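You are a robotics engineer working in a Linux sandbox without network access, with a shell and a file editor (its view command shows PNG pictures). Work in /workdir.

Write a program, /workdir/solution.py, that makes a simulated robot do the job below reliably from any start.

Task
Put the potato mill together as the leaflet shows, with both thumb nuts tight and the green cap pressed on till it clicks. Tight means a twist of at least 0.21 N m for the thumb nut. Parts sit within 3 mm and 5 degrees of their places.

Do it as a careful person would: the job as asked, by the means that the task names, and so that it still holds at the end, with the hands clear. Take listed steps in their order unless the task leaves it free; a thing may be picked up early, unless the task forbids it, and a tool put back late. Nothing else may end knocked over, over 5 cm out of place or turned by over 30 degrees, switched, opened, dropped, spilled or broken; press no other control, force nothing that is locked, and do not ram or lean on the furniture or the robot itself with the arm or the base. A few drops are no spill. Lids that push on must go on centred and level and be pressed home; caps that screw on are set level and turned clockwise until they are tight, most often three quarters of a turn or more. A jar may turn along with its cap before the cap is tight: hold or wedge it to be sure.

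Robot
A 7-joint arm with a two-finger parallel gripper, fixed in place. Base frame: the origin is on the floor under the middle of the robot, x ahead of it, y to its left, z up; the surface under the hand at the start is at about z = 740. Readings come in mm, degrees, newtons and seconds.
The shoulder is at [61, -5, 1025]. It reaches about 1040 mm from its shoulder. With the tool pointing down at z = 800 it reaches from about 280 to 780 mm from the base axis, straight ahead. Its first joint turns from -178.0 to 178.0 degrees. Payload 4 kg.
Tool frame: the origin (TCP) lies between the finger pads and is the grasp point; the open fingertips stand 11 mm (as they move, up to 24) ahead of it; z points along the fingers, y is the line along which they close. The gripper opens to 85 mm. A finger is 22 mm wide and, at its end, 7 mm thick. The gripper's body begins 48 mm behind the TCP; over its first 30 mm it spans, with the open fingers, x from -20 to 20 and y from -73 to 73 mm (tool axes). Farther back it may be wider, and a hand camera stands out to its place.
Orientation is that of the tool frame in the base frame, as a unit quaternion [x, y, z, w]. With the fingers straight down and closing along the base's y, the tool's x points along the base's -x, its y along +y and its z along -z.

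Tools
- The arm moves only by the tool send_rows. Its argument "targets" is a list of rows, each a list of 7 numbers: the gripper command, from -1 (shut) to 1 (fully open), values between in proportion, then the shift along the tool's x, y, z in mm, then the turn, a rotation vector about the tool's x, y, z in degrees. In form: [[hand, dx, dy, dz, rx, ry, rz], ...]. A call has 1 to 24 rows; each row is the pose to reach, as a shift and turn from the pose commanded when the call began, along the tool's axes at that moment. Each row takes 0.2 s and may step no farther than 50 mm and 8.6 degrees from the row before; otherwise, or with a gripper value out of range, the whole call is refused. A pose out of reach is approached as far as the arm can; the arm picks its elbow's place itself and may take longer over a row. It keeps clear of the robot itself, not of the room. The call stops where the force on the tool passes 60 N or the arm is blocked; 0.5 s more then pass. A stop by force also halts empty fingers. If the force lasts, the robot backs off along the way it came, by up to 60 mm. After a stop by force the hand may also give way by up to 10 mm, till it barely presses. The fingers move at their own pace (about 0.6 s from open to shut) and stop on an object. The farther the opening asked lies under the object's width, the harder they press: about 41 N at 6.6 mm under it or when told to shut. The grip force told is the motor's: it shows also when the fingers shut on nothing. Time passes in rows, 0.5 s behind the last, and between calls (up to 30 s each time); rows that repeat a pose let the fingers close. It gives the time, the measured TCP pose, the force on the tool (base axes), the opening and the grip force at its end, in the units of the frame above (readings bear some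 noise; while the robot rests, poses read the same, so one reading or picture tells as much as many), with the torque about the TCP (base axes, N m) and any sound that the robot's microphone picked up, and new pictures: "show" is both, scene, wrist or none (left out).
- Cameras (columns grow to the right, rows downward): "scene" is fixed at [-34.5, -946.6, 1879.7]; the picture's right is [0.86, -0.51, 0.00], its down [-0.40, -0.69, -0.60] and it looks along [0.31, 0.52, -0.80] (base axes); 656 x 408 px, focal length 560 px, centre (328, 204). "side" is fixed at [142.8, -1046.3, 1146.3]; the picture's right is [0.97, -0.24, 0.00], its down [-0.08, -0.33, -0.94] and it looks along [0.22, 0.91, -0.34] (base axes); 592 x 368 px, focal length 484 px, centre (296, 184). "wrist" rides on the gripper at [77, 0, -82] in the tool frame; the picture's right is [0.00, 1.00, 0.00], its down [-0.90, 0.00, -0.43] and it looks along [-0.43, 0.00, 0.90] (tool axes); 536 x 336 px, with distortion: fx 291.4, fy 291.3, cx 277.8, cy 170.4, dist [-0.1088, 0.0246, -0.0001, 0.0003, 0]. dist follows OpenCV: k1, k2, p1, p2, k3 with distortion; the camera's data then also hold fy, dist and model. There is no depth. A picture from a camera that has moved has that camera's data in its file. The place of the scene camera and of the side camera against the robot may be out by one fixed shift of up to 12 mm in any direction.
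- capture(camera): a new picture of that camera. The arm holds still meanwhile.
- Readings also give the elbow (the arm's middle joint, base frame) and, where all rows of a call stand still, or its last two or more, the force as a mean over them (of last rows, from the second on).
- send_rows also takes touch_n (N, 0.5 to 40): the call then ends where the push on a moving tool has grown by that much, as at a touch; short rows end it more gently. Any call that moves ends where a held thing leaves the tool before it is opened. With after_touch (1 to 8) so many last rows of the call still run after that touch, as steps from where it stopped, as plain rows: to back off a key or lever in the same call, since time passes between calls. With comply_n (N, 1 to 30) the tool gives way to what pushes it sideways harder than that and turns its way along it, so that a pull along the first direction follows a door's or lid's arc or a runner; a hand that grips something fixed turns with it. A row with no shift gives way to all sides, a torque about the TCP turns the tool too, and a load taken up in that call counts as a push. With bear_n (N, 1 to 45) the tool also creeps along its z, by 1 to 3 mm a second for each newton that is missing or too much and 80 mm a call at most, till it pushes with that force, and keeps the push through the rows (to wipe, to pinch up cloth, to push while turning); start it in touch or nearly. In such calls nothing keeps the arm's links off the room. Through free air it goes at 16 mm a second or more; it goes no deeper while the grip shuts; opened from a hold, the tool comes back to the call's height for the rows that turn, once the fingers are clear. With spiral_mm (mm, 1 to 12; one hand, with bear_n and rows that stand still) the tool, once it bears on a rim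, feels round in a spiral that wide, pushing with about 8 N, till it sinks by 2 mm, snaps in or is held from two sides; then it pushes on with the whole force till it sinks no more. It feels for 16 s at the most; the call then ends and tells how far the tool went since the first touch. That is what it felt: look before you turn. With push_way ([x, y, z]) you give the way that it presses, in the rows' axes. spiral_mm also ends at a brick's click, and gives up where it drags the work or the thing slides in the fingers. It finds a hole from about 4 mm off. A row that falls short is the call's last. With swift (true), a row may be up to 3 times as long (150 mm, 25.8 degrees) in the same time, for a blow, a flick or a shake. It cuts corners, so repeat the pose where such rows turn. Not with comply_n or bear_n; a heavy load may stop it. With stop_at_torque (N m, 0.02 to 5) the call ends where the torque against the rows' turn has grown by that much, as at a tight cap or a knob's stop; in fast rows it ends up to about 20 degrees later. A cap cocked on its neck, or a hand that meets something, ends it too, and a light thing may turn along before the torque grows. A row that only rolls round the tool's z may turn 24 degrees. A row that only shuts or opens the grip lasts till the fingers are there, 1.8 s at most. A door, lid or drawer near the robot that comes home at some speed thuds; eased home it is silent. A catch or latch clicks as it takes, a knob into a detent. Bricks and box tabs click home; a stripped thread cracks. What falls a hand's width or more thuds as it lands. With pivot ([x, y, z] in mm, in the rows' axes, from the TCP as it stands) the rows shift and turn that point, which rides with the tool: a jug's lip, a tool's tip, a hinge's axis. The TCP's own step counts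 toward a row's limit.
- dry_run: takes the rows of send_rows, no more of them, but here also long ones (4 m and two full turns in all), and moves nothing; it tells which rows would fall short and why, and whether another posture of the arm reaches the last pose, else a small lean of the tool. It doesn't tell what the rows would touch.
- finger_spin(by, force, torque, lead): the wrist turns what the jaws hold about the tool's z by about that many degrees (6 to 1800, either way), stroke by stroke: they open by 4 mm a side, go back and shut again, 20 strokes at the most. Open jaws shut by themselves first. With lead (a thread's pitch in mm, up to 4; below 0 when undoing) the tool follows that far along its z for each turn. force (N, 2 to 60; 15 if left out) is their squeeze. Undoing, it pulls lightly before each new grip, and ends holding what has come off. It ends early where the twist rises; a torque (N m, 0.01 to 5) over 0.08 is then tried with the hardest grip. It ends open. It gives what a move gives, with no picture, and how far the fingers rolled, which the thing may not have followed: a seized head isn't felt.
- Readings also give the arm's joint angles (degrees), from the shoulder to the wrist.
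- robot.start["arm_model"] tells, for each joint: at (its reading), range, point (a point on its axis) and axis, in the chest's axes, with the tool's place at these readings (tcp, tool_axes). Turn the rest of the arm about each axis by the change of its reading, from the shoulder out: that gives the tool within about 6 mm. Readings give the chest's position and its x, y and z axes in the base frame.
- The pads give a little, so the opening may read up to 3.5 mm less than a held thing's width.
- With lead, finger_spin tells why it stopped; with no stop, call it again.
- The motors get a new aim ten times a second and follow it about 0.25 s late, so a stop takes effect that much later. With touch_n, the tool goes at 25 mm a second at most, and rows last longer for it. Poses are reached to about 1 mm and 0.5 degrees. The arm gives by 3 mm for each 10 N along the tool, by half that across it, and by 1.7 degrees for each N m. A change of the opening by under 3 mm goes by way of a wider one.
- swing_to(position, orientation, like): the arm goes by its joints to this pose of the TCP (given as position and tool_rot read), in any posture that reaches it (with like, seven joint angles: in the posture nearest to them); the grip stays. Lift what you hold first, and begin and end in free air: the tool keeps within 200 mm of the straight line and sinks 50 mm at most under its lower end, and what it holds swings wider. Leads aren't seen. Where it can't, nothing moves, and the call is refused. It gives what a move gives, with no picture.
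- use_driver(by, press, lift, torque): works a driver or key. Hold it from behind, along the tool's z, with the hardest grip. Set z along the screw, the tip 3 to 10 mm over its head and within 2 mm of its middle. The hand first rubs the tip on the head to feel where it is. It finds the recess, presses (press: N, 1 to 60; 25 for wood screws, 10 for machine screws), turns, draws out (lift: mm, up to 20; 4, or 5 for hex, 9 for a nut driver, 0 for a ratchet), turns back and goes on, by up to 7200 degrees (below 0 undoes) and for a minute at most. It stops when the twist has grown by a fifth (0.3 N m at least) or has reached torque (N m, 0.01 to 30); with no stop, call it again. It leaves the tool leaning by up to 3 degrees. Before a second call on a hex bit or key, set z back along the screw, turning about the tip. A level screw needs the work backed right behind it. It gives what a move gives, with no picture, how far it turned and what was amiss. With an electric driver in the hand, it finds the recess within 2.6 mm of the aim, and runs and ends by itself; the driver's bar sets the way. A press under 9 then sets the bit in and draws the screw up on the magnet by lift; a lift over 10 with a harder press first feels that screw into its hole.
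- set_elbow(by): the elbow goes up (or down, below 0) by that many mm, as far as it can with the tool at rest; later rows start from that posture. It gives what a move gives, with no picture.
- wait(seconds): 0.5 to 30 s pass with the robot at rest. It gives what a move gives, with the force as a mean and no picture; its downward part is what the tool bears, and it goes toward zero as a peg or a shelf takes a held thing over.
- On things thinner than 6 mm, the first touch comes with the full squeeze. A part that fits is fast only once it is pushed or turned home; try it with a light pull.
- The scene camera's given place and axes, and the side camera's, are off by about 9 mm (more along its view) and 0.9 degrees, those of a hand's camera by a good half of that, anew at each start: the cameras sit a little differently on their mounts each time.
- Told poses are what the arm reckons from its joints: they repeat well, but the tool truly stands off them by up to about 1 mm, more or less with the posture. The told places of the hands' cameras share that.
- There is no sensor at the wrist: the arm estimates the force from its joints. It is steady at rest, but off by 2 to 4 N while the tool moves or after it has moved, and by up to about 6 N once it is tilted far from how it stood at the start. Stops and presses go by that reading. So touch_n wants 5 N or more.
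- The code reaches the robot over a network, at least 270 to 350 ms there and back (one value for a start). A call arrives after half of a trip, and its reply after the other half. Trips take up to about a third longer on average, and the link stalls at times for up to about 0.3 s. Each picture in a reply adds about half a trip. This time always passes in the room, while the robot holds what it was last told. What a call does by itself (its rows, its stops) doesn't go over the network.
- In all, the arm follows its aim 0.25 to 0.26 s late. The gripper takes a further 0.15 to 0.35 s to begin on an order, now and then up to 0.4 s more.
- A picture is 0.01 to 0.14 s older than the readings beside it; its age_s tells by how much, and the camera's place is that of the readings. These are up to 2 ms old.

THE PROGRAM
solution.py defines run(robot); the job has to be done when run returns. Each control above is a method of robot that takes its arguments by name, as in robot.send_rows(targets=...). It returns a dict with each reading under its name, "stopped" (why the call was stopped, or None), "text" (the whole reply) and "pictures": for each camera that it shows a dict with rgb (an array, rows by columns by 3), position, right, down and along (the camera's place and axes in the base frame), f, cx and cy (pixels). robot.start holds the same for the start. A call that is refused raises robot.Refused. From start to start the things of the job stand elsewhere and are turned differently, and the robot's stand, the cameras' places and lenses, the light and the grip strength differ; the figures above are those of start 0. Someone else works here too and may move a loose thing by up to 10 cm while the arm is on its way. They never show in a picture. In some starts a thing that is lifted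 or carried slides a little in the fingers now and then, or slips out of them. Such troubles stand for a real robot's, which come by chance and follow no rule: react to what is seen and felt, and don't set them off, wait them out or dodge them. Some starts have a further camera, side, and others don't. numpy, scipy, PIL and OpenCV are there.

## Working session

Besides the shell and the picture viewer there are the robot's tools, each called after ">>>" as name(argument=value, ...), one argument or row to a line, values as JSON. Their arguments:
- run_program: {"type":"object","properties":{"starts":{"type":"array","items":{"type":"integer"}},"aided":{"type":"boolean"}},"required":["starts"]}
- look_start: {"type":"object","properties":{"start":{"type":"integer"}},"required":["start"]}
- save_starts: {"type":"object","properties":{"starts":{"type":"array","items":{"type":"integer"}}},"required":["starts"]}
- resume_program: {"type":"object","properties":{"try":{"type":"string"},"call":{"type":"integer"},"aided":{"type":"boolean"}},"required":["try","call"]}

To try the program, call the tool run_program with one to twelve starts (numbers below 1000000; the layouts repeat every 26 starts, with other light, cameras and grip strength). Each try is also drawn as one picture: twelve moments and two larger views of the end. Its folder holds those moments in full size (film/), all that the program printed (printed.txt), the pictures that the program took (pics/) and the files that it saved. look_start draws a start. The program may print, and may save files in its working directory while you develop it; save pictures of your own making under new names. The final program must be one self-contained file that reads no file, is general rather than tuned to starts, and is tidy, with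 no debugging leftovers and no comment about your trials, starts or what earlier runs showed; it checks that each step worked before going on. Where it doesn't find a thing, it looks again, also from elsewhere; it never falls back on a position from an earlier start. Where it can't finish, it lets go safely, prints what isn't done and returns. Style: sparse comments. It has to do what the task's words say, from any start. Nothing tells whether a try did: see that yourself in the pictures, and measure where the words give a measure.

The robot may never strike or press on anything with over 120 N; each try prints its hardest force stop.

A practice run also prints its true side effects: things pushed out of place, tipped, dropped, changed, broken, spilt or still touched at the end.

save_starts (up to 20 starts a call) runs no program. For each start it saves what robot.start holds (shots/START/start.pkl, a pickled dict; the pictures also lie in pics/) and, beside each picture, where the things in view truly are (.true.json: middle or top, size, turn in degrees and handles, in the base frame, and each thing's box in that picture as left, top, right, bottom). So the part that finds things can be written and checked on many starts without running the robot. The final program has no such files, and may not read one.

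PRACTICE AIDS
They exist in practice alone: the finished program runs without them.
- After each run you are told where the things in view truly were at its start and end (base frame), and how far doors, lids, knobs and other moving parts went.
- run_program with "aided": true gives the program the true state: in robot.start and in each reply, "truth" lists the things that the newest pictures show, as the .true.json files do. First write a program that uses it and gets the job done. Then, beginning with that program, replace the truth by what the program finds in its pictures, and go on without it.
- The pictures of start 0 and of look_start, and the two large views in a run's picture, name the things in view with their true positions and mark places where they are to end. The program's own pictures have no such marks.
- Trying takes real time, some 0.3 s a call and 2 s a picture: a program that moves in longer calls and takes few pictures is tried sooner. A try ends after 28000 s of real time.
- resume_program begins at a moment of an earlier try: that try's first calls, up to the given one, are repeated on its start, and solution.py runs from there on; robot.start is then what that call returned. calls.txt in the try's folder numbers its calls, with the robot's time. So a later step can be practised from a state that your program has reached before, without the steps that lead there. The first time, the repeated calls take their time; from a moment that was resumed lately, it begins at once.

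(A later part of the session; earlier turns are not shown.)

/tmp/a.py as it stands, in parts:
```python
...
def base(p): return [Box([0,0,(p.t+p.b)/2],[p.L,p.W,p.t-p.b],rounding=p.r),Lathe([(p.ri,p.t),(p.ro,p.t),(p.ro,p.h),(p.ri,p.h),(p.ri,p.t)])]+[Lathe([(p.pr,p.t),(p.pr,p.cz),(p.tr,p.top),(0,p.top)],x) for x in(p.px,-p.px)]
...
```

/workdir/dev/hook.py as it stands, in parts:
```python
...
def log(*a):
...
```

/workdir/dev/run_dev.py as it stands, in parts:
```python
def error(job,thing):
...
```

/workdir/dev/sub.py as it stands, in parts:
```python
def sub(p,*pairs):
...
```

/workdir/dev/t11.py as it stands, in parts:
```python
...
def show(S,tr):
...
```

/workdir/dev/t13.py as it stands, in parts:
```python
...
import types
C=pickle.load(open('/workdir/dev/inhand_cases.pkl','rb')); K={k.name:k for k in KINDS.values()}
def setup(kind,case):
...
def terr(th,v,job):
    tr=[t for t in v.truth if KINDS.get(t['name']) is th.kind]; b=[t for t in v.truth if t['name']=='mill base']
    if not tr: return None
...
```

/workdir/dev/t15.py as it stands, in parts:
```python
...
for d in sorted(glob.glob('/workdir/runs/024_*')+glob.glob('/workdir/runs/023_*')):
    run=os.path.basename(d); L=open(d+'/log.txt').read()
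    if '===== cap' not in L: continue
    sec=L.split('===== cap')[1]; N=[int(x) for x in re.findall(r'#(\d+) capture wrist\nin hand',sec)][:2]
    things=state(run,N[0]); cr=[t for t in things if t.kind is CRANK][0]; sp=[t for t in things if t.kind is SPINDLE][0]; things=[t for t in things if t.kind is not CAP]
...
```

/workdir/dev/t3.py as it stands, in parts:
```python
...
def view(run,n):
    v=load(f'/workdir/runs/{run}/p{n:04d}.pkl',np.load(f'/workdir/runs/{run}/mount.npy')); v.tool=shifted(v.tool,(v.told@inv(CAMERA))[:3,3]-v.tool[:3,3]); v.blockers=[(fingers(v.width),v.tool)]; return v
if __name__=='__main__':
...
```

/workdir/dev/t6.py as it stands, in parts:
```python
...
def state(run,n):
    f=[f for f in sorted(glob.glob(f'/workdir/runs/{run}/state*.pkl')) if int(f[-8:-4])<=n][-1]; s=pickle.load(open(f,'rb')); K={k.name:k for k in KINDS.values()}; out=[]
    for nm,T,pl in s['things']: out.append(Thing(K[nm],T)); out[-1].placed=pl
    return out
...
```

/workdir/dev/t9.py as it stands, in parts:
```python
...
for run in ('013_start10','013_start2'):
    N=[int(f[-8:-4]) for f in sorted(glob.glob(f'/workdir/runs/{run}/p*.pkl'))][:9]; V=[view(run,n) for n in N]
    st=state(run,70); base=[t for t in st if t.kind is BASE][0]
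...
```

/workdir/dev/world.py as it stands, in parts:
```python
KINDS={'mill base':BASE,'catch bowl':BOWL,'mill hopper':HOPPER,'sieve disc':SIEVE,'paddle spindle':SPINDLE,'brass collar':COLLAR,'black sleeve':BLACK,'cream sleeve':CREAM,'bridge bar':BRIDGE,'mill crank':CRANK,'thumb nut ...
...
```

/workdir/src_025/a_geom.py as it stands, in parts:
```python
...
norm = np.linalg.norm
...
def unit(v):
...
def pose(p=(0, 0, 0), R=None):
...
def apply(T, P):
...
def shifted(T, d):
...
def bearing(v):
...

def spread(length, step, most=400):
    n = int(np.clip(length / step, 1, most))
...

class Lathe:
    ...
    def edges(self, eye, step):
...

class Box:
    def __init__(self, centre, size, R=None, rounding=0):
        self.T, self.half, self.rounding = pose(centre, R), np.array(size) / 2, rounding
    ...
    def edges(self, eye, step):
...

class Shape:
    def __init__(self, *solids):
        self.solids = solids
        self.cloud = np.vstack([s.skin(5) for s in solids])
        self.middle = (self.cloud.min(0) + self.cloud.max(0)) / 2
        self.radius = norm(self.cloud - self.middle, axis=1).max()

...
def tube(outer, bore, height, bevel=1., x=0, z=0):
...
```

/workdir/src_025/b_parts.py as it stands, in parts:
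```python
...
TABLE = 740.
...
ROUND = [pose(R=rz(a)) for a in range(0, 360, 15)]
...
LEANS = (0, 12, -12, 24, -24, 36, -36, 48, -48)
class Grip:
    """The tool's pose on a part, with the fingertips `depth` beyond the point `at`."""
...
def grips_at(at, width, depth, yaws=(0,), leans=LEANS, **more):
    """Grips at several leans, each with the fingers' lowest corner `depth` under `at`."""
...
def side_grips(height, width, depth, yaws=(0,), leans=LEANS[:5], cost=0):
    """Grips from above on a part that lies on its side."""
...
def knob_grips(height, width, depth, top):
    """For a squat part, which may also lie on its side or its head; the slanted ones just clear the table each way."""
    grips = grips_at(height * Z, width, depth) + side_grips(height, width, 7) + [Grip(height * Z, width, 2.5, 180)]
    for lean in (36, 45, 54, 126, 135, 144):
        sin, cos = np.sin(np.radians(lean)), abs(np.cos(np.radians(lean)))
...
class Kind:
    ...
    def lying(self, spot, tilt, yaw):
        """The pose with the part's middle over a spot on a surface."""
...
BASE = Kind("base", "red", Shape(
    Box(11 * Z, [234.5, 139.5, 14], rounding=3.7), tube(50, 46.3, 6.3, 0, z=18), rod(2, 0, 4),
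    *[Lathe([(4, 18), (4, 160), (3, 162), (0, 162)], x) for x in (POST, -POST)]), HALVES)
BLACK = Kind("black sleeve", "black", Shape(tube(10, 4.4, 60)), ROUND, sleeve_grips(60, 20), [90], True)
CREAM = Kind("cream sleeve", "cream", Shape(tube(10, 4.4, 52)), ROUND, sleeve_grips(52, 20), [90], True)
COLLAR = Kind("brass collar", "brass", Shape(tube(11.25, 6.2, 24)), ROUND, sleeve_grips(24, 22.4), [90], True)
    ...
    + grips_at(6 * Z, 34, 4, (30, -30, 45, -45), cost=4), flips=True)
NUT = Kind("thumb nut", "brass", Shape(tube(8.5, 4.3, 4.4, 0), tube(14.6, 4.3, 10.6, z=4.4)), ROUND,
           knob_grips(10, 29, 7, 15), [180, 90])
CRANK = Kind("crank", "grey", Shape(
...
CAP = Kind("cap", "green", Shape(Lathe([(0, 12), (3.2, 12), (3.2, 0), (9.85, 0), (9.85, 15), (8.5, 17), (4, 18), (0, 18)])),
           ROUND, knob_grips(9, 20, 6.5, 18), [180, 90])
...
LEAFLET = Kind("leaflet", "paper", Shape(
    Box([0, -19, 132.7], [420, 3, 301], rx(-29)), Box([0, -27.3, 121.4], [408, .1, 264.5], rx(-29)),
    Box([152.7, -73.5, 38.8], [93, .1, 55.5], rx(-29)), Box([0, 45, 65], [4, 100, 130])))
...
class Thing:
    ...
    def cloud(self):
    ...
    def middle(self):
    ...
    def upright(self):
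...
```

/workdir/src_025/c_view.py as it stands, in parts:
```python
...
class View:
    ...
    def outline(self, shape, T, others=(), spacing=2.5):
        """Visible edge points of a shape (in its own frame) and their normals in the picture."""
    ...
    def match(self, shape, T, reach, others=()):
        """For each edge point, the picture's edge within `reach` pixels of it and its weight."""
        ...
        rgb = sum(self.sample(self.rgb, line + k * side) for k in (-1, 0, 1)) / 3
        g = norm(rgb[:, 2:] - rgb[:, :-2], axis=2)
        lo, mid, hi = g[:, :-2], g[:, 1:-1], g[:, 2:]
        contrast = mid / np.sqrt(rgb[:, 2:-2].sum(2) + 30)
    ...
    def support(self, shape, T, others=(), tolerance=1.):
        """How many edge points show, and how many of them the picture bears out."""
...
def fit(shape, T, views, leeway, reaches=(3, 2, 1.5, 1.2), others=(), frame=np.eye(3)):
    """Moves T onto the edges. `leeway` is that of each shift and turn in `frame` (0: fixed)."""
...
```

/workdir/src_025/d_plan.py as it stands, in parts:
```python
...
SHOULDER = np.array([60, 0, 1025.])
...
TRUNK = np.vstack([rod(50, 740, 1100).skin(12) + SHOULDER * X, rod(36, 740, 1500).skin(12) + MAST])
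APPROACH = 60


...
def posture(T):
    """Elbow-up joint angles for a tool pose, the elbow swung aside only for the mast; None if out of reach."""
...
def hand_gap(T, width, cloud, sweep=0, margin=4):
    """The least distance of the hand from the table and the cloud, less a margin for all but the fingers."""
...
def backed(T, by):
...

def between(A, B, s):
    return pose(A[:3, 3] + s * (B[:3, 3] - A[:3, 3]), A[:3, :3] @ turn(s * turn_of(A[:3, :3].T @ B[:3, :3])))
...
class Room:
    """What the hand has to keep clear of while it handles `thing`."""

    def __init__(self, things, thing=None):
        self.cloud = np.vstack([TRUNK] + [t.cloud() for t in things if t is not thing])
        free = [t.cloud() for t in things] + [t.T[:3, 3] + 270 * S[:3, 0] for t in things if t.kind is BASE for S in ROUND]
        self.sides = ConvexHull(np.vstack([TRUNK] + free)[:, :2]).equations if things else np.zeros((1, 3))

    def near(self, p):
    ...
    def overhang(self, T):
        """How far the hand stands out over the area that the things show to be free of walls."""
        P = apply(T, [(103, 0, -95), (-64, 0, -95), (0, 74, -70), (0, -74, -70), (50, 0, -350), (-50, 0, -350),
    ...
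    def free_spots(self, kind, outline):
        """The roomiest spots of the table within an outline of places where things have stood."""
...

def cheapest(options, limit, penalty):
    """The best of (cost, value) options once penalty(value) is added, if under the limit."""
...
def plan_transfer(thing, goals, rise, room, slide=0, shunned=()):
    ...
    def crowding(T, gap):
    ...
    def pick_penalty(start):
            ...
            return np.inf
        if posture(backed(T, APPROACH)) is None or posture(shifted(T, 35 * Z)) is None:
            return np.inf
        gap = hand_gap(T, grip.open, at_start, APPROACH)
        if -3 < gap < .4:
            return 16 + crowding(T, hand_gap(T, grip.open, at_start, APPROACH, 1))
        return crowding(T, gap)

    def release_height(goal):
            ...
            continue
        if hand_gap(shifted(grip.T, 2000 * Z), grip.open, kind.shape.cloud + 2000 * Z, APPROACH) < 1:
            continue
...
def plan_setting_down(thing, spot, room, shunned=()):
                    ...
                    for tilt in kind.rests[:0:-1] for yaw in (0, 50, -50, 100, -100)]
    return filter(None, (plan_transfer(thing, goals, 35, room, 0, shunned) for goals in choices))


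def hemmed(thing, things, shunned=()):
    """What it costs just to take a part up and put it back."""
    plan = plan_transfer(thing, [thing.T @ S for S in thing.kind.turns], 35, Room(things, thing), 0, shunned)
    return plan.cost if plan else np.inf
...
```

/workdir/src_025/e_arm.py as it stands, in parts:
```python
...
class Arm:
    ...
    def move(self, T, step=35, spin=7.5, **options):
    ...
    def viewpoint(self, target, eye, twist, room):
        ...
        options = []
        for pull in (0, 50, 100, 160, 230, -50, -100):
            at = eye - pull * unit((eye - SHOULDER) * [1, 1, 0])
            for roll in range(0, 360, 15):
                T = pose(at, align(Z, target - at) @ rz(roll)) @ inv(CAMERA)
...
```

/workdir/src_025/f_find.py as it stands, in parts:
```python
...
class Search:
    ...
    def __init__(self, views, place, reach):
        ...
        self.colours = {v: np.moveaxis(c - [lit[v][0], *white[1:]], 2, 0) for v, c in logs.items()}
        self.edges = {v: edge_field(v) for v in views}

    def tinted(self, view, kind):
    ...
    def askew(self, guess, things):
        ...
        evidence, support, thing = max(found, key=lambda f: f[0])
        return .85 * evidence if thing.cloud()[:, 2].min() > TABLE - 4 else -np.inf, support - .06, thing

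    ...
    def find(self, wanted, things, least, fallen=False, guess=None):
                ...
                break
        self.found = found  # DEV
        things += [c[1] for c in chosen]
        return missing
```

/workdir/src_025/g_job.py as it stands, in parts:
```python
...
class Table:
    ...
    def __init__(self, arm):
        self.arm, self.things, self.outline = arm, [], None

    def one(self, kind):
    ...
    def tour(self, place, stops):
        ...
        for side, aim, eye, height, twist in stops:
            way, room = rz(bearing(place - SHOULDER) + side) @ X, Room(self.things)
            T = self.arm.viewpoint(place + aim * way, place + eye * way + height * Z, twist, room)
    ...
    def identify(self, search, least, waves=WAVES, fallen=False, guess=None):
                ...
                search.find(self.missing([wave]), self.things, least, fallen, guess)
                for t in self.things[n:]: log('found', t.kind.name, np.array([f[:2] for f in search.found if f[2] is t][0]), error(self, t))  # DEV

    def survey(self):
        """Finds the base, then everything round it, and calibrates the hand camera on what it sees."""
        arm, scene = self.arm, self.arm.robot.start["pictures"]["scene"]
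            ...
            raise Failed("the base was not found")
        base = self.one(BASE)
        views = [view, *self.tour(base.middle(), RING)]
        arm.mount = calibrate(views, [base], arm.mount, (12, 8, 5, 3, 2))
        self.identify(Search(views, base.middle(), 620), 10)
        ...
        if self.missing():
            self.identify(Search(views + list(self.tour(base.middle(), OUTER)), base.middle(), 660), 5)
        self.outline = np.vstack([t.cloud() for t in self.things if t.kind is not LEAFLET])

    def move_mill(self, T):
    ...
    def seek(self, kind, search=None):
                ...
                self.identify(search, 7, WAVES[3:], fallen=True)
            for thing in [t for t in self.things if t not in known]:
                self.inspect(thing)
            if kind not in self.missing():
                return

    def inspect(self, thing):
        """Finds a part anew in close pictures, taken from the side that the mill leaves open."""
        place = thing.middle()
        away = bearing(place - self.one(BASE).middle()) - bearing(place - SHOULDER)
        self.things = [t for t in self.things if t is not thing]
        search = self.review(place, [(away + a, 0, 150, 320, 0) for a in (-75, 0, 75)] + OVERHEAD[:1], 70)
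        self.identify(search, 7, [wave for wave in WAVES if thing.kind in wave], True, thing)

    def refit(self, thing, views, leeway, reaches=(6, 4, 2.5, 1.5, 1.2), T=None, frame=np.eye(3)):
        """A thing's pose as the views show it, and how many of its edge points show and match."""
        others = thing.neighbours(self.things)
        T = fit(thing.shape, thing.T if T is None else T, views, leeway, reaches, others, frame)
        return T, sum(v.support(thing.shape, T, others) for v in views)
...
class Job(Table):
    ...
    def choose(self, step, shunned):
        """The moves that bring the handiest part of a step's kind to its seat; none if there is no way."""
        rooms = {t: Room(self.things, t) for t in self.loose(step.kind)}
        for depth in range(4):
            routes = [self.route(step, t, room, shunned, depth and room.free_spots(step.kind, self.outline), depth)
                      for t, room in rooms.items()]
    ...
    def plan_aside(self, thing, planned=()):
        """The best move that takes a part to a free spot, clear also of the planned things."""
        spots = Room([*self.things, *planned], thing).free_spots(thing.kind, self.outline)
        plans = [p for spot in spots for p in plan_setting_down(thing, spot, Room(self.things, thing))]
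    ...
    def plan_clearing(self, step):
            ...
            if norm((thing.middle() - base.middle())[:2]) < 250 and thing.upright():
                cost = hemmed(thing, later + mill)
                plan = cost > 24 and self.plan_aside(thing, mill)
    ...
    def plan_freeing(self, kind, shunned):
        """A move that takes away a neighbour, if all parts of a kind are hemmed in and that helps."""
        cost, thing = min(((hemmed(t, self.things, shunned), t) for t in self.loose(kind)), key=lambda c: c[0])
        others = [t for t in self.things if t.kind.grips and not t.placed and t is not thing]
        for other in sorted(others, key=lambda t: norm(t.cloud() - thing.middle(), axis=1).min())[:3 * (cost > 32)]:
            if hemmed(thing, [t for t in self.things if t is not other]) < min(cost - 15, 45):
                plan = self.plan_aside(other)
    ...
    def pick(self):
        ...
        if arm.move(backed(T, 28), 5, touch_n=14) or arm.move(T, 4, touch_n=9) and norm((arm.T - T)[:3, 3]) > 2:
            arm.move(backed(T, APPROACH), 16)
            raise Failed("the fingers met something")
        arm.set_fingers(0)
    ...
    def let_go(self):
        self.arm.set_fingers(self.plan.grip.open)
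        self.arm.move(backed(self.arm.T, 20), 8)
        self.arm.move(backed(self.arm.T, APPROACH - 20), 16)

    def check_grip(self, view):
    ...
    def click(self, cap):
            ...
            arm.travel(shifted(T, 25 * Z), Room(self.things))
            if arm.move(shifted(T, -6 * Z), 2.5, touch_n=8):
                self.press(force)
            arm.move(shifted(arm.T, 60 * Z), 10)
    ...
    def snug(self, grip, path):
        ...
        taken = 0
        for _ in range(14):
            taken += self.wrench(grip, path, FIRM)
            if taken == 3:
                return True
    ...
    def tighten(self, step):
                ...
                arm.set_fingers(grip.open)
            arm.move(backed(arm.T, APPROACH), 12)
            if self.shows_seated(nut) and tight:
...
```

```bash
cd /workdir; export OMP_NUM_THREADS=1 OPENBLAS_NUM_THREADS=1; cat > dev/t17.py <<'E'
# chroma boost test: candidates at the known places in the survey pictures
from t16 import *
import collections
boost=float(sys.argv[1]); out=collections.defaultdict(list); rng=np.random.default_rng(0)
_ef=edge_field
def vivid(a): m=a.mean(-1,keepdims=True); return m+boost*(a-m)
import lib
class V2(View): pass
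for run in sorted(glob.glob('/workdir/runs/024*')+glob.glob('/workdir/runs/025*')):
    run=run.split('/')[-1]; N=[int(f[-8:-4]) for f in sorted(glob.glob(f'/workdir/runs/{run}/p*.pkl'))][:9]; V=[view(run,n) for n in N]
    tr=[t for v in V for t in v.truth]; f=sorted(glob.glob(f'/workdir/runs/{run}/state*.pkl'))[0]; things=state(run,int(f[-8:-4])); base=things[0]
    bias=np.array([t['centre'] for t in tr if t['name']=='mill base'][0])-apply(base.T,81*Z)
    S=Search(V,base.middle(),620)
    for v in V:
        v.rgb=np.clip(vivid(v.rgb),0,None).astype(np.float32); S.edges[v]=edge_field(v)
    for t in things:
        if t.kind in (CREAM,COLLAR,NUT,CAP,BLACK):
            rest=[x for x in things if x is not t]; seed=t.middle()*[1,1,0]+t.cloud()[:,2].min()*Z
            c=min((np.array(x['centre']) for x in tr if KINDS.get(x['name']) is t.kind),key=lambda c:norm(c-t.middle()),default=None)
            if c is None or norm(c-t.middle())>6: continue
            e,s,th=S.candidate(t.kind,seed+[3,-2,0],rest); out[t.kind.name+('' if t.upright() else ' LY')].append((e,s,norm((c-bias-apply(th.T,t.kind.height/2*Z))[:2])))
for k,a in out.items():
    a=np.array(a); print(k,len(a),'ev',np.percentile(a[:,0],[0,10,50]).round(0),'sup',np.percentile(a[:,1],[0,10,50]).round(2),'err',np.percentile(a[:,2],[50,90,100]).round(1))
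E
(python dev/t17.py 1 > /tmp/b1.txt 2>&1 &); python dev/t17.py 2.2 > /tmp/b2.txt 2>&1; sleep 8; cat /tmp/b1.txt; echo; cat /tmp/b2.txt
```

```text
cap 23 ev [ 9. 16. 18.] sup [0.76 0.83 0.86] err [0.6 1.  1.1]
thumb nut 48 ev [11. 16. 23.] sup [0.78 0.85 0.9 ] err [0.7 1.2 2.2]
brass collar 23 ev [13. 15. 26.] sup [0.78 0.85 0.93] err [0.8 1.1 1.4]
cream sleeve 46 ev [13. 16. 27.] sup [0.72 0.77 0.9 ] err [0.5 1.1 2. ]
black sleeve 46 ev [15. 25. 31.] sup [0.76 0.88 0.94] err [0.6 1.  1.2]
black sleeve LY 2 ev [26. 27. 27.] sup [0.88 0.88 0.89] err [0.4 0.4 0.4]

cap 23 ev [ 9. 15. 18.] sup [0.76 0.83 0.85] err [0.6 1.  1.2]
thumb nut 48 ev [11. 16. 22.] sup [0.76 0.84 0.89] err [0.6 1.1 1.9]
brass collar 23 ev [15. 16. 26.] sup [0.83 0.9  0.94] err [0.8 1.1 1.6]
cream sleeve 46 ev [13. 17. 28.] sup [0.76 0.82 0.91] err [0.5 1.1 2. ]
black sleeve 46 ev [15. 25. 31.] sup [0.78 0.89 0.95] err [0.6 1.  1.2]
black sleeve LY 2 ev [26. 26. 27.] sup [0.87 0.87 0.89] err [0.4 0.4 0.4]
```

```bash
cd /workdir; export OMP_NUM_THREADS=1 OPENBLAS_NUM_THREADS=1; cat > /tmp/t.py <<'E'
import sys; sys.path.insert(0,'/workdir/dev')
from t16 import *
def test(run,ns,st,kind,P):
  P=np.array(P,float); out=[]
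  for boost in (1,2,3,4):
    V=[view(run,n) for n in ns if glob.glob(f'/workdir/runs/{run}/p{n:04d}.pkl')]
    things=[t for t in state(run,st) if norm(t.middle()-P)>15]; base=things[0]
    S=Search(V,base.middle(),660)
    for v in V:
        m=v.rgb.mean(-1,keepdims=True); v.rgb=np.clip(m+boost*(v.rgb-m),0,None).astype(np.float32); S.edges[v]=edge_field(v)
    c=S.candidate(kind,P*[1,1,0]+TABLE*Z+[2,2,0],things); out.append((round(c[0]),round(c[1],2).item(),(c[2].middle()-P)[:2].round(1).tolist(),round(bearing(c[2].T[:3,2]))))
  print(run,*out)
test('025_start49',range(4,33),49,CREAM,[372,620,749])
test('025_start49',range(209,249),205,CREAM,[372,620,749])
for r in sorted(glob.glob('/workdir/runs/0[12]*')):
    try: L=open(r+'/log.txt').read()
    except Exception: continue
    import re
    for m in re.finditer(r'found cream sleeve (\[.*?\]) .* c (\[.*?\]) yaw (\S+) tilt 90',L):
        n=int(re.findall(r'#(\d+) capture',L[:m.start()])[-1]); print(m[1],m[3],end=' ')
        try: test(r.split('/')[-1],range(n-(17 if n<24 else 7),n+1),max(n,int(sorted(glob.glob(r+'/state*'))[0][-8:-4])),CREAM,eval(m[2]))
        except Exception as e: print(e)
E
python /tmp/t.py
```

```text
025_start49 (6, 0.59, [2.1, -1.6], 81) (4, 0.54, [1.4, -1.7], 80) (8, 0.64, [-0.9, -1.3], 83) (12, 0.73, [-0.9, -1.3], 83)
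025_start49 (9, 0.66, [2.8, -2.3], 81) (7, 0.6, [-1.4, -1.7], 84) (7, 0.61, [-1.3, -1.8], 84) (12, 0.73, [-1.0, -1.8], 84)
[14.88, 0.7] 174.0/175 012_start23 (6, 0.61, [-0.4, -0.0], 85) (5, 0.59, [-0.3, 0.0], 84) (7, 0.63, [-0.1, 0.0], 84) (10, 0.73, [0.1, 0.1], 84)
[11.6, 0.64] 174.0/175 013_start23 (6, 0.6, [-0.5, 0.2], 85) (6, 0.6, [-0.4, 0.1], 85) (7, 0.64, [-0.2, 0.0], 85) (8, 0.69, [0.1, 0.0], 84)
[10.2, 0.7] -160.0/21 013_start4 (8, 0.64, [-4.7, 17.3], 0) (7, 0.62, [-4.7, 17.3], 0) (8, 0.64, [-4.8, 17.3], 0) (7, 0.62, [-4.9, 17.3], 0)
[22.77, 0.84] -157.0/24 013_start4 (8, 0.56, [2.0, -6.3], 0) (7, 0.55, [2.0, -6.3], 0) (3, 0.48, [5.4, -13.6], 0) (4, 0.5, [5.3, -13.7], 0)
[24.0, 0.79] 51.0/49 013_start4 (24, 0.79, [-2.9, -0.2], -40) (25, 0.8, [-2.4, 0.5], -40) (25, 0.81, [-2.1, 0.7], -40) (27, 0.84, [-1.9, 0.9], -40)
[23.37, 0.89] -9.0/171 018_start11 (23, 0.88, [-2.9, 1.8], 81) (23, 0.88, [-2.7, 1.8], 81) (22, 0.86, [-2.5, 1.8], 81) (19, 0.79, [-2.3, 1.8], 81)
[8.68, 0.6] 18.0/24 018_start17 (15, 0.71, [-0.0, -0.3], -72) (17, 0.76, [-0.0, -0.1], -72) (17, 0.75, [0.2, -0.1], -72) (18, 0.77, [0.4, -0.0], -72)
[23.59, 0.8] 18.0/18 018_start17 (23, 0.8, [0.0, -0.4], -72) (26, 0.83, [0.1, -0.4], -72) (24, 0.81, [0.3, -0.4], -72) (25, 0.82, [0.4, -0.4], -72)
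[17.3, 0.75] -9.0/171 023_start37 (12, 0.73, [0.9, 1.5], 81) (13, 0.75, [1.0, 1.4], 81) (12, 0.71, [1.3, 1.4], 81) (11, 0.7, [1.5, 1.3], 81)
[22.1, 0.82] -62.0/116 024_start30 (25, 0.88, [-0.7, 0.7], 28) (23, 0.84, [-0.4, 0.2], 28) (22, 0.82, [-0.2, -0.2], 29) (22, 0.81, [0.1, -0.7], 28)
[21.12, 0.75] -62.0/117 024_start30 (20, 0.73, [0.0, 0.0], 25) (20, 0.73, [0.3, -0.8], 26) (21, 0.75, [0.5, -1.4], 27) (23, 0.78, [0.5, -1.4], 28)
[15.58, 0.82] 168.0/170 024_start30 (15, 0.81, [-0.4, -1.8], 78) (15, 0.81, [-0.4, -1.7], 78) (14, 0.77, [-0.3, -1.7], 78) (13, 0.76, [-0.3, -1.7], 78)
[26.6, 0.88] 168.0/168 024_start30 (16, 0.71, [2.4, -1.6], 82) (17, 0.72, [2.1, -1.6], 83) (16, 0.71, [2.1, -1.6], 83) (16, 0.71, [1.9, -1.6], 83)
[16.82, 0.74] -115.0/64 024_start30 (21, 0.82, [0.0, -2.4], -26) (22, 0.84, [0.2, -1.9], -26) (21, 0.84, [0.3, -1.7], -25) (23, 0.87, [0.3, -1.6], -25)
[24.52, 0.81] -115.0/66 024_start30 (25, 0.82, [0.4, -2.1], -24) (25, 0.82, [0.6, -1.6], -25) (26, 0.84, [0.7, -1.5], -25) (26, 0.83, [0.7, -1.4], -25)
[24.75, 0.82] -115.0/66 024_start30 (25, 0.82, [0.4, -2.2], -24) (24, 0.81, [0.6, -1.5], -25) (28, 0.86, [0.6, -1.6], -25) (28, 0.86, [0.7, -1.5], -25)
[25.6, 0.79] -116.0/66 025_start4 (25, 0.77, [-1.7, 0.4], -25) (28, 0.82, [-1.7, 0.6], -25) (30, 0.85, [-1.6, 1.0], -25) (26, 0.8, [-1.5, 1.2], -26)
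[24.22, 0.78] -116.0/65 025_start4 (24, 0.78, [-1.5, 0.8], -25) (25, 0.8, [-1.5, 1.1], -25) (25, 0.8, [-1.5, 1.3], -25) (22, 0.76, [-1.4, 1.6], -25)
[15.85, 0.72] -51.0/127 025_start4 (15, 0.71, [-2.1, 1.8], 37) (15, 0.72, [-2.1, 1.7], 38) (18, 0.75, [-2.0, 1.6], 38) (21, 0.82, [-1.9, 1.4], 38)
[24.31, 0.79] -51.0/128 025_start4 (24, 0.79, [-1.9, 1.9], 38) (25, 0.8, [-1.9, 1.8], 38) (26, 0.81, [-1.9, 1.7], 38) (26, 0.81, [-1.9, 1.6], 38)
```

```bash
cd /workdir; export OMP_NUM_THREADS=1 OPENBLAS_NUM_THREADS=1; python dev/t13.py "cream sleeve" > /tmp/c1.txt; cat > /tmp/e.py <<'E'
import sys; sys.path.insert(0,'/workdir/dev')
from sub import *
sub('src/a_geom.py',
('''class Shape:
    def __init__(self, *solids):
        self.solids = solids
''','''class Shape:
    """`vivid` is how much more colour counts than brightness at its edges."""

    def __init__(self, *solids, vivid=1):
        self.solids, self.vivid = solids, vivid
'''),
('''class Box:
''','''class Hub(Lathe):
    """Stands on a face of its own colour, against which its far side does not show."""

    def edges(self, eye, step):
        P, T = super().edges(eye, step)
        keep = (P[:, :2] @ unit(eye[:2]) > 0) | (norm(P[:, :2], axis=1) < self.a[:, 0].mean())
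        return P[keep], T[keep]


class Box:
'''))
sub('src/b_parts.py',
('Shape(tube(10, 4.4, 52)), ROUND','Shape(tube(10, 4.4, 52), vivid=3.5), ROUND'),
('''Shape(tube(8.5, 4.3, 4.4, 0), tube(14.6, 4.3, 10.6, z=4.4)), ROUND,
           knob_grips''','''Shape(
    Hub([(4.3, 0), (8.5, 0), (8.5, 4.4), (4.3, 4.4), (4.3, 0)]), tube(14.6, 4.3, 10.6, z=4.4)),
    ROUND, knob_grips'''),
('''    grips = grips_at(height * Z, width, depth) + side_grips(height, width, 7) + [Grip(height * Z, width, 2.5, 180)]
''','''    grips = grips_at(height * Z, width, depth, leans=LEANS[:5]) + grips_at(height * Z, width, depth, leans=LEANS[5:7], cost=9)
    grips += side_grips(height, width, 7) + [Grip(height * Z, width, 2.5, 180)]
'''))
sub('src/c_view.py',
('''        g = norm(rgb[:, 2:] - rgb[:, :-2], axis=2)
''','''        g = rgb[:, 2:] - rgb[:, :-2]
        g = norm(g + (shape.vivid - 1) * (g - g.mean(2, keepdims=True)), axis=2)
'''))
E
python /tmp/e.py; python dev/t13.py "cream sleeve" > /tmp/c2.txt; tail -1 /tmp/c1.txt; tail -1 /tmp/c2.txt; python - <<'E'
import re,numpy as np
for f in ('/tmp/c1.txt','/tmp/c2.txt'):
    a=np.array([eval(x) for x in re.findall(r'\d (\[-?\d.*?\]) \(',open(f).read())]); 
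    if f.endswith('1.txt'): b=a
print(len(a),np.abs(a-b).mean(0),np.abs(a-b).max(0),np.abs(a).mean(0),np.abs(b).mean(0))
E
```

```text
Traceback (most recent call last):
  File "/workdir/dev/t13.py", line 16, in <module>
    for case in C[kind.name]:
                ~^^^^^^^^^^^
KeyError: 'cream sleeve'
Traceback (most recent call last):
  File "/workdir/dev/t13.py", line 16, in <module>
    for case in C[kind.name]:
                ~^^^^^^^^^^^
KeyError: 'cream sleeve'
<stdin>:5: RuntimeWarning: Mean of empty slice.
numpy/_core/_methods.py:144: RuntimeWarning: invalid value encountered in scalar divide
  ret = ret.dtype.type(ret / rcount)
Traceback (most recent call last):
  File "<stdin>", line 5, in <module>
ValueError: zero-size array to reduction operation maximum which has no identity
```

```bash
cd /workdir; export OMP_NUM_THREADS=1 OPENBLAS_NUM_THREADS=1; cat > /tmp/t.py <<'E'
import sys; sys.path.insert(0,'/workdir/dev')
from t16 import *
D=[]
for r in sorted(glob.glob('/workdir/runs/02[45]*')):
    run=r.split('/')[-1]; L=open(r+'/log.txt').read()
    for sec in L.split('===== cream sleeve')[1:]:
        sec=sec.split('=====')[0]
        for m in re.finditer(r'#(\d+) capture wrist\nin hand .*TRUE-est (\[.*?\]) c (\[.*?\]) yaw \S+ tilt 0/',sec):
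            v=view(run,int(m[1])); c=np.array(eval(m[3]))+.5-eval(m[2]); T=pose(c-26*Z); across=v.tool[:3,1]; ahead=unit(np.cross(Z,across)); frame=np.c_[ahead,across,np.cross(ahead,across)]; o=[]
            for b in (1,3.5):
                CREAM.shape.vivid=b; F=fit(CREAM.shape,T,[v],[.7,.7,.4,.3,.25,.3],(4,2.5,1.5,1.2),frame=frame); o.append(np.r_[apply(F,0*Z)@frame,share(v.support(CREAM.shape,F))])
            D.append(np.r_[o[1]-o[0],o[0][3]])
D=np.array(D); print(len(D),D.mean(0).round(2),D.std(0).round(2),abs(D).max(0).round(2))
E
python /tmp/t.py
```

```text
72 [-0.02 -0.    0.02  0.01  0.86] [0.03 0.02 0.02 0.02 0.05] [0.17 0.07 0.09 0.07 0.94]
```

```bash
cd /workdir; export OMP_NUM_THREADS=1 OPENBLAS_NUM_THREADS=1; cat > /tmp/e.py <<'E'
import sys,re; sys.path.insert(0,'/workdir/dev')
from sub import *
sub('src/d_plan.py',
('APPROACH = 60\n',''),
('''def between(A, B, s):''','''def standoff(T):
    """How far back from T the hand begins its approach; 0 if that is out of reach."""
    return next((by for by in (60, 45, 32) if posture(backed(T, by)) is not None), 0)


def between(A, B, s):'''),
('''    """What the hand has to keep clear of while it handles `thing`."""

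    def __init__(self, things, thing=None):
        self.cloud = np.vstack([TRUNK] + [t.cloud() for t in things if t is not thing])
        free = [t.cloud() for t in things] + [t.T[:3, 3] + 270 * S[:3, 0] for t in things if t.kind is BASE for S in ROUND]
        self.sides = ConvexHull(np.vstack([TRUNK] + free)[:, :2]).equations if things else np.zeros((1, 3))
''','''    """What the hand has to keep clear of while it handles `thing`. The outline is known to have no walls in it."""

    def __init__(self, things, outline, thing=None):
        self.cloud = np.vstack([TRUNK] + [t.cloud() for t in things if t is not thing])
        self.sides = ConvexHull(outline[:, :2]).equations if things else np.zeros((1, 3))
        self.middle = outline.mean(0)
'''),
('''        """How far the hand stands out over the area that the things show to be free of walls."""''','''        """How far the hand stands out over the outline."""'''),
('''        if posture(backed(T, APPROACH)) is None or posture(shifted(T, 35 * Z)) is None:
            return np.inf
        gap = hand_gap(T, grip.open, at_start, APPROACH)
        if -3 < gap < .4:
            return 16 + crowding(T, hand_gap(T, grip.open, at_start, APPROACH, 1))
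        return crowding(T, gap)
''','''        by = standoff(T)
        if not by or posture(shifted(T, 35 * Z)) is None:
            return np.inf
        gap = hand_gap(T, grip.open, at_start, 60)
        if -3 < gap < .4:
            return 16 + (60 - by) / 3 + crowding(T, hand_gap(T, grip.open, at_start, 60, 1))
        return (60 - by) / 3 + crowding(T, gap)
'''),
('kind.shape.cloud + 2000 * Z, APPROACH)','kind.shape.cloud + 2000 * Z, 60)'),
('''def hemmed(thing, things, shunned=()):''','''def hemmed(thing, room, shunned=()):'''),
('35, Room(things, thing), 0, shunned)','35, room, 0, shunned)'),
('''def spread(''' if 0 else '''def cheapest(options, limit, penalty):''','''def hull(P):
    return P[ConvexHull(P[:, :2]).vertices]


def cheapest(options, limit, penalty):'''))
sub('src/e_arm.py',
('''        for pull in (0, 50, 100, 160, 230, -50, -100):
            at = eye - pull * unit((eye - SHOULDER) * [1, 1, 0])
''','''        pulls = [(SHOULDER, pull) for pull in (0, 50, 100, 160, 230, -50, -100)]
        for towards, pull in pulls + [(room.middle, pull) for pull in (80, 160, 240)]:
            at = eye + pull * unit((towards - eye) * [1, 1, 0])
'''))
s=open('src/g_job.py').read()
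s=s.replace('Room(self.things)','self.room()').replace('Room(self.things, ','self.room(')
open('src/g_job.py','w').write(s)
sub('src/g_job.py',
('''        self.arm, self.things, self.outline = arm, [], None
''','''        self.arm, self.things = arm, []
        self.outline, self.surface = TRUNK, None  # Round what is known to be free of walls, and to be table.

    def room(self, thing=None, things=None):
        return Room(things or self.things, self.outline, thing)
'''),
('''error(self, t))  # DEV

    def survey''','''error(self, t))  # DEV
        self.outline = hull(np.vstack([self.outline] + [t.cloud() for t in self.things]))

    def survey'''),
('''        base = self.one(BASE)
        views = [view,''','''        base = self.one(BASE)
        self.outline = np.vstack([TRUNK] + [base.middle() + 270 * S[:3, 0] for S in ROUND])
        views = [view,'''),
('''            self.identify(Search(views + list(self.tour(base.middle(), OUTER)), base.middle(), 660), 5)
        self.outline = np.vstack([t.cloud() for t in self.things if t.kind is not LEAFLET])
''','''            search = Search(views + list(self.tour(base.middle(), OUTER)), base.middle(), 660)
            self.identify(search, 5)
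            for kind in self.missing(WAVES[3:]):
                self.follow(kind, search)
        self.surface = hull(np.vstack([t.cloud() for t in self.things if t.kind is not LEAFLET]))
'''),
('''            for thing in [t for t in self.things if t not in known]:
                self.inspect(thing)
            if kind not in self.missing():
                return

    def inspect(self, thing):
''','''            for thing in [t for t in self.things if t not in known]:
                self.inspect(thing)
            if search:
                self.follow(kind, search)
            if kind not in self.missing():
                return

    def follow(self, kind, search):
        """Has a close look at the likeliest of the places where a missing part was half made out."""
        for lead in search.leads(kind, self.things)[:2]:
            if kind in self.missing() and all(norm(lead.middle() - p) > 30 for p in self.followed):
                log('lead', kind.name, lead.middle(), error(self, lead))  # DEV
                self.followed.append(lead.middle())
                self.inspect(lead)

    def inspect(self, thing):
'''),
('self.arm, self.things = arm, []','self.arm, self.things, self.followed = arm, [], []'),
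('room.free_spots(step.kind, self.outline)','room.free_spots(step.kind, self.surface)'),
('Room([*self.things, *planned], thing).free_spots(thing.kind, self.outline)','self.room(thing, [*self.things, *planned]).free_spots(thing.kind, self.surface)'),
('hemmed(thing, later + mill)','hemmed(thing, self.room(thing, later + mill))'),
('hemmed(t, self.things, shunned)','hemmed(t, self.room(t), shunned)'),
('hemmed(thing, [t for t in self.things if t is not other])','hemmed(thing, self.room(thing, [t for t in self.things if t is not other]))'),
('''        arm.travel(backed(thing.T @ grip.T, APPROACH), self.room())
''','''        back = backed(thing.T @ grip.T, standoff(thing.T @ grip.T))
        arm.travel(back, self.room())
'''),
('''            arm.move(backed(T, APPROACH), 16)
''','''            arm.move(back, 16)
'''),
('''        self.arm.move(backed(self.arm.T, 20), 8)
        self.arm.move(backed(self.arm.T, APPROACH - 20), 16)
''','''        back = backed(self.arm.T, standoff(self.arm.T) or 32)
        self.arm.move(backed(self.arm.T, 20), 8)
        self.arm.move(back, 16)
'''),
('arm.move(backed(arm.T, APPROACH), 12)','arm.move(backed(arm.T, 60), 12)'),
('''            if arm.move(shifted(T, -6 * Z), 2.5, touch_n=8):
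''','''            if arm.move(shifted(T, -13 * Z), 2.5, touch_n=8):
'''),
('''        for _ in range(14):
            taken += self.wrench(grip, path, FIRM)
            if taken == 3:''','''        for _ in range(16):
            taken += self.wrench(grip, path, FIRM)
            if taken == 6:'''))
sub('src/f_find.py',
('''if thing.cloud()[:, 2].min() > TABLE - 4 else''','''if thing.cloud()[:, 2].min() > TABLE - 1.6 * fine else'''),
('''        self.edges = {v: edge_field(v) for v in views}
''','''        self.edges, self.found = {v: edge_field(v) for v in views}, []
'''),
('''        self.found = found  # DEV
        things += [c[1] for c in chosen]
        return missing
''','''        self.found += found
        things += [c[1] for c in chosen]
        return missing

    def leads(self, kind, things):
        """Where a kind came closest to being found."""
        leads = []
        for evidence, _, thing in sorted(self.found, key=lambda f: -f[0]):
            if thing.kind is kind and evidence > 1 and not any(clash(thing, t) for t in things + leads):
                leads.append(thing)
        return leads
'''))
E
python /tmp/e.py; grep -n "APPROACH" src/*.py dev/state.py; cat > /tmp/t.py <<'E'
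import sys; sys.path.insert(0,'/workdir/dev')
from t16 import *
def nut(run,n0,n1,st,P,dz=0):
    N=[int(f[-8:-4]) for f in sorted(glob.glob(f'/workdir/runs/{run}/p*.pkl')) if n0<=int(f[-8:-4])<=n1]
    V=[view(run,n) for n in N]; P=np.array(P,float); things=[t for t in state(run,st) if t.kind is not NUT or t.placed]
    S=Search(V,P,70); views=S.best_views(P+10*Z,things)
    print(run,len(views),[np.round(S.settle(Thing(NUT,shifted(NUT.lying(P,tilt,0),dz*Z)),views,things)[:2],2).tolist() for tilt,dz in ((180,0),(0,-4.4),(0,0),(180,4.4))])
nut('025_start4',590,599,599,[181.3,476.2,740])
nut('025_start30',335,349,319,[604.5,-72,740])
nut('025_start30',362,380,319,[604.5,-72,740])
nut('025_start4',4,20,318,[608,64,740])
nut('025_start4',325,340,318,[607,64.5,740])
E
python /tmp/t.py; grep -n "seated?" -B6 runs/025_start4/log.txt | grep "capture\|seated" | head -5
```

```text
dev/state.py:15:                out.append((round(hand_gap(T,g.open,cl,APPROACH),1),round(strain(T),1),posture(backed(T,APPROACH)) is not None,posture(shifted(T,35*Z)) is not None,round(float(g.lean)),g.open,round(room.overhang(T)),round(bearing(T[:3,0]))))
025_start4 4 [[31.4, 0.9], [30.82, 0.9], [20.49, 0.74], [23.56, 0.78]]
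025_start30 1 [[11.42, 0.85], [11.92, 0.87], [12.98, 0.89], [11.2, 0.83]]
025_start30 3 [[23.4, 0.91], [24.25, 0.92], [22.58, 0.89], [21.28, 0.86]]
025_start4 4 [[12.11, 0.73], [15.95, 0.83], [17.34, 0.86], [11.77, 0.72]]
025_start4 4 [[20.62, 0.72], [24.44, 0.78], [34.51, 0.91], [25.29, 0.78]]
590-  #412 capture wrist
592-  #414 capture wrist
594-  #416 capture wrist
596:seated? [-0.24, -0.32, -0.78] 0.49
645-  #449 capture wrist
```

```bash
cd /workdir; python - <<'E'
import re,glob,collections,numpy as np
D=collections.defaultdict(list); P=collections.defaultdict(list); H=collections.defaultdict(list); M=collections.defaultdict(list)
for r in glob.glob('runs/02[345]*'):
    kind=None
    for l in open(r+'/log.txt'):
        if l.startswith('====='): kind=re.match(r'===== ([a-z ]+) \d',l)[1]
        if l.startswith('placed'): D[kind].append(float(l.split()[1]))
        if l.startswith('pick'): P[l[5:].split(' lean')[0]].append(float(l.split('support ')[1].split()[0]))
        if l.startswith('mate'): a=eval(re.match(r'mate (\[.*?\])',l)[1]); M[kind].append(a[1]/(a[0]+5) if a[0]>60 else 1)
        if l.startswith('in hand') and kind: H[kind].append(float(l.split()[3]))
        if l.startswith('seated?'): print(r[5:],kind,l.strip())
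for n,X in (('placed',D),('pick',P),('mate',M),('hand',H)):
    print(n)
    for k,a in X.items(): print('  ',k,len(a),np.sort(a)[:6].round(2),np.median(a).round(2))
E
```

```text
025_start8 sieve disc seated? [-1.07, 0.28, -0.41] 0.53
025_start10 cap seated? [-0.49, -1.37, -1.13] 0.83
025_start15 bowl seated? [1.09, -0.01, 2.59] 0.09
025_start15 hopper seated? [-0.15, 0.4, 0.15] 0.37
025_start15 spindle seated? [-0.31, 0.31, 0.46] 0.67
025_start15 brass collar seated? [0.17, -0.1, -0.34] 0.55
024_start30 cream sleeve seated? [-0.91, -0.89, -0.19] 0.0
024_start30 cream sleeve seated? [0.21, 0.2, -0.03] 0.01
025_start50 cap seated? [0.47, 0.13, -1.3] 0.79
023_start33 hopper seated? [-0.23, 0.28, 1.25] 0.4
024_start38 thumb nut seated? [-0.35, 0.01, 0.59] 0.0
024_start38 cap seated? [0.26, 0.37, 0.54] 0.1
024_start38 cap seated? [-0.53, -0.25, -0.51] 0.14
023_start30 hopper seated? [-1.28, -0.28, 0.7] 0.41
025_start4 thumb nut seated? [-0.24, -0.32, -0.78] 0.49
025_start4 thumb nut seated? [0.11, 0.54, 0.19] 0.0
placed
   black sleeve 72 [0.71 0.71 0.72 0.76 0.77 0.78] 0.86
   bowl 36 [0.54 0.54 0.58 0.63 0.65 0.66] 0.74
   hopper 36 [0.34 0.42 0.72 0.78 0.79 0.79] 0.84
   sieve disc 33 [0.67 0.67 0.67 0.67 0.67 0.68] 0.74
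   spindle 32 [0.59 0.72 0.74 0.75 0.75 0.76] 0.8
   cream sleeve 64 [0.71 0.71 0.72 0.73 0.76 0.77] 0.88
   brass collar 30 [0.41 0.67 0.69 0.73 0.74 0.75] 0.82
   bridge 29 [0.82 0.82 0.82 0.83 0.83 0.84] 0.86
   thumb nut 104 [0.3  0.45 0.55 0.69 0.7  0.73] 0.85
   crank 23 [0.59 0.62 0.64 0.65 0.65 0.67] 0.71
pick
   brass collar 34 [0.69 0.73 0.74 0.77 0.78 0.78] 0.86
   black sleeve 75 [0.7  0.74 0.77 0.8  0.81 0.82] 0.87
   bowl 39 [0.41 0.53 0.55 0.59 0.6  0.6 ] 0.66
   hopper 47 [0.11 0.13 0.16 0.17 0.65 0.69] 0.78
   sieve disc 49 [0.25 0.51 0.55 0.55 0.58 0.58] 0.79
   spindle 42 [0.65 0.69 0.72 0.72 0.72 0.72] 0.8
   cream sleeve 74 [0.62 0.69 0.7  0.71 0.74 0.76] 0.85
   bridge 31 [0.79 0.87 0.88 0.88 0.89 0.89] 0.92
   thumb nut 70 [0.49 0.73 0.76 0.77 0.77 0.77] 0.85
   crank 23 [0.57 0.64 0.69 0.7  0.71 0.72] 0.8
   cap 28 [0.65 0.65 0.65 0.66 0.7  0.71] 0.74
mate
   black sleeve 144 [0.82 0.85 0.85 0.86 0.87 0.89] 0.95
   bowl 72 [0.8  0.82 0.85 0.86 0.86 0.86] 0.9
   hopper 84 [0.88 0.89 0.9  0.9  0.91 0.91] 0.94
   sieve disc 66 [0.78 0.78 0.79 0.81 0.84 0.85] 0.91
   spindle 64 [0.56 0.58 0.6  0.61 0.62 0.63] 0.75
   cream sleeve 128 [0.69 0.72 0.72 0.74 0.75 0.8 ] 0.91
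   brass collar 60 [0.46 0.49 0.64 0.67 0.68 0.68] 0.8
   bridge 58 [0.76 0.79 0.8  0.83 0.83 0.84] 1.0
   thumb nut 110 [0.68 0.75 0.76 0.76 0.77 0.81] 0.9
   crank 48 [0.51 0.57 0.58 0.6  0.62 0.64] 0.78
   cap 49 [0.59 0.61 0.62 0.64 0.65 0.67] 0.76
hand
   black sleeve 147 [0.51 0.53 0.54 0.56 0.57 0.58] 0.73
   bowl 72 [0.44 0.48 0.48 0.5  0.5  0.5 ] 0.63
   hopper 85 [0.42 0.47 0.48 0.48 0.51 0.53] 0.84
   sieve disc 66 [0.63 0.67 0.7  0.7  0.71 0.71] 0.77
   spindle 71 [0.55 0.56 0.57 0.59 0.63 0.64] 0.75
   cream sleeve 132 [0.71 0.72 0.75 0.75 0.75 0.75] 0.88
   brass collar 61 [0.68 0.72 0.73 0.74 0.74 0.77] 0.84
   bridge 58 [0.74 0.75 0.82 0.84 0.84 0.84] 0.88
   thumb nut 113 [0.67 0.67 0.68 0.7  0.71 0.72] 0.83
   crank 48 [0.51 0.6  0.61 0.61 0.63 0.64] 0.76
   cap 50 [0.47 0.57 0.57 0.58 0.6  0.61] 0.68
```

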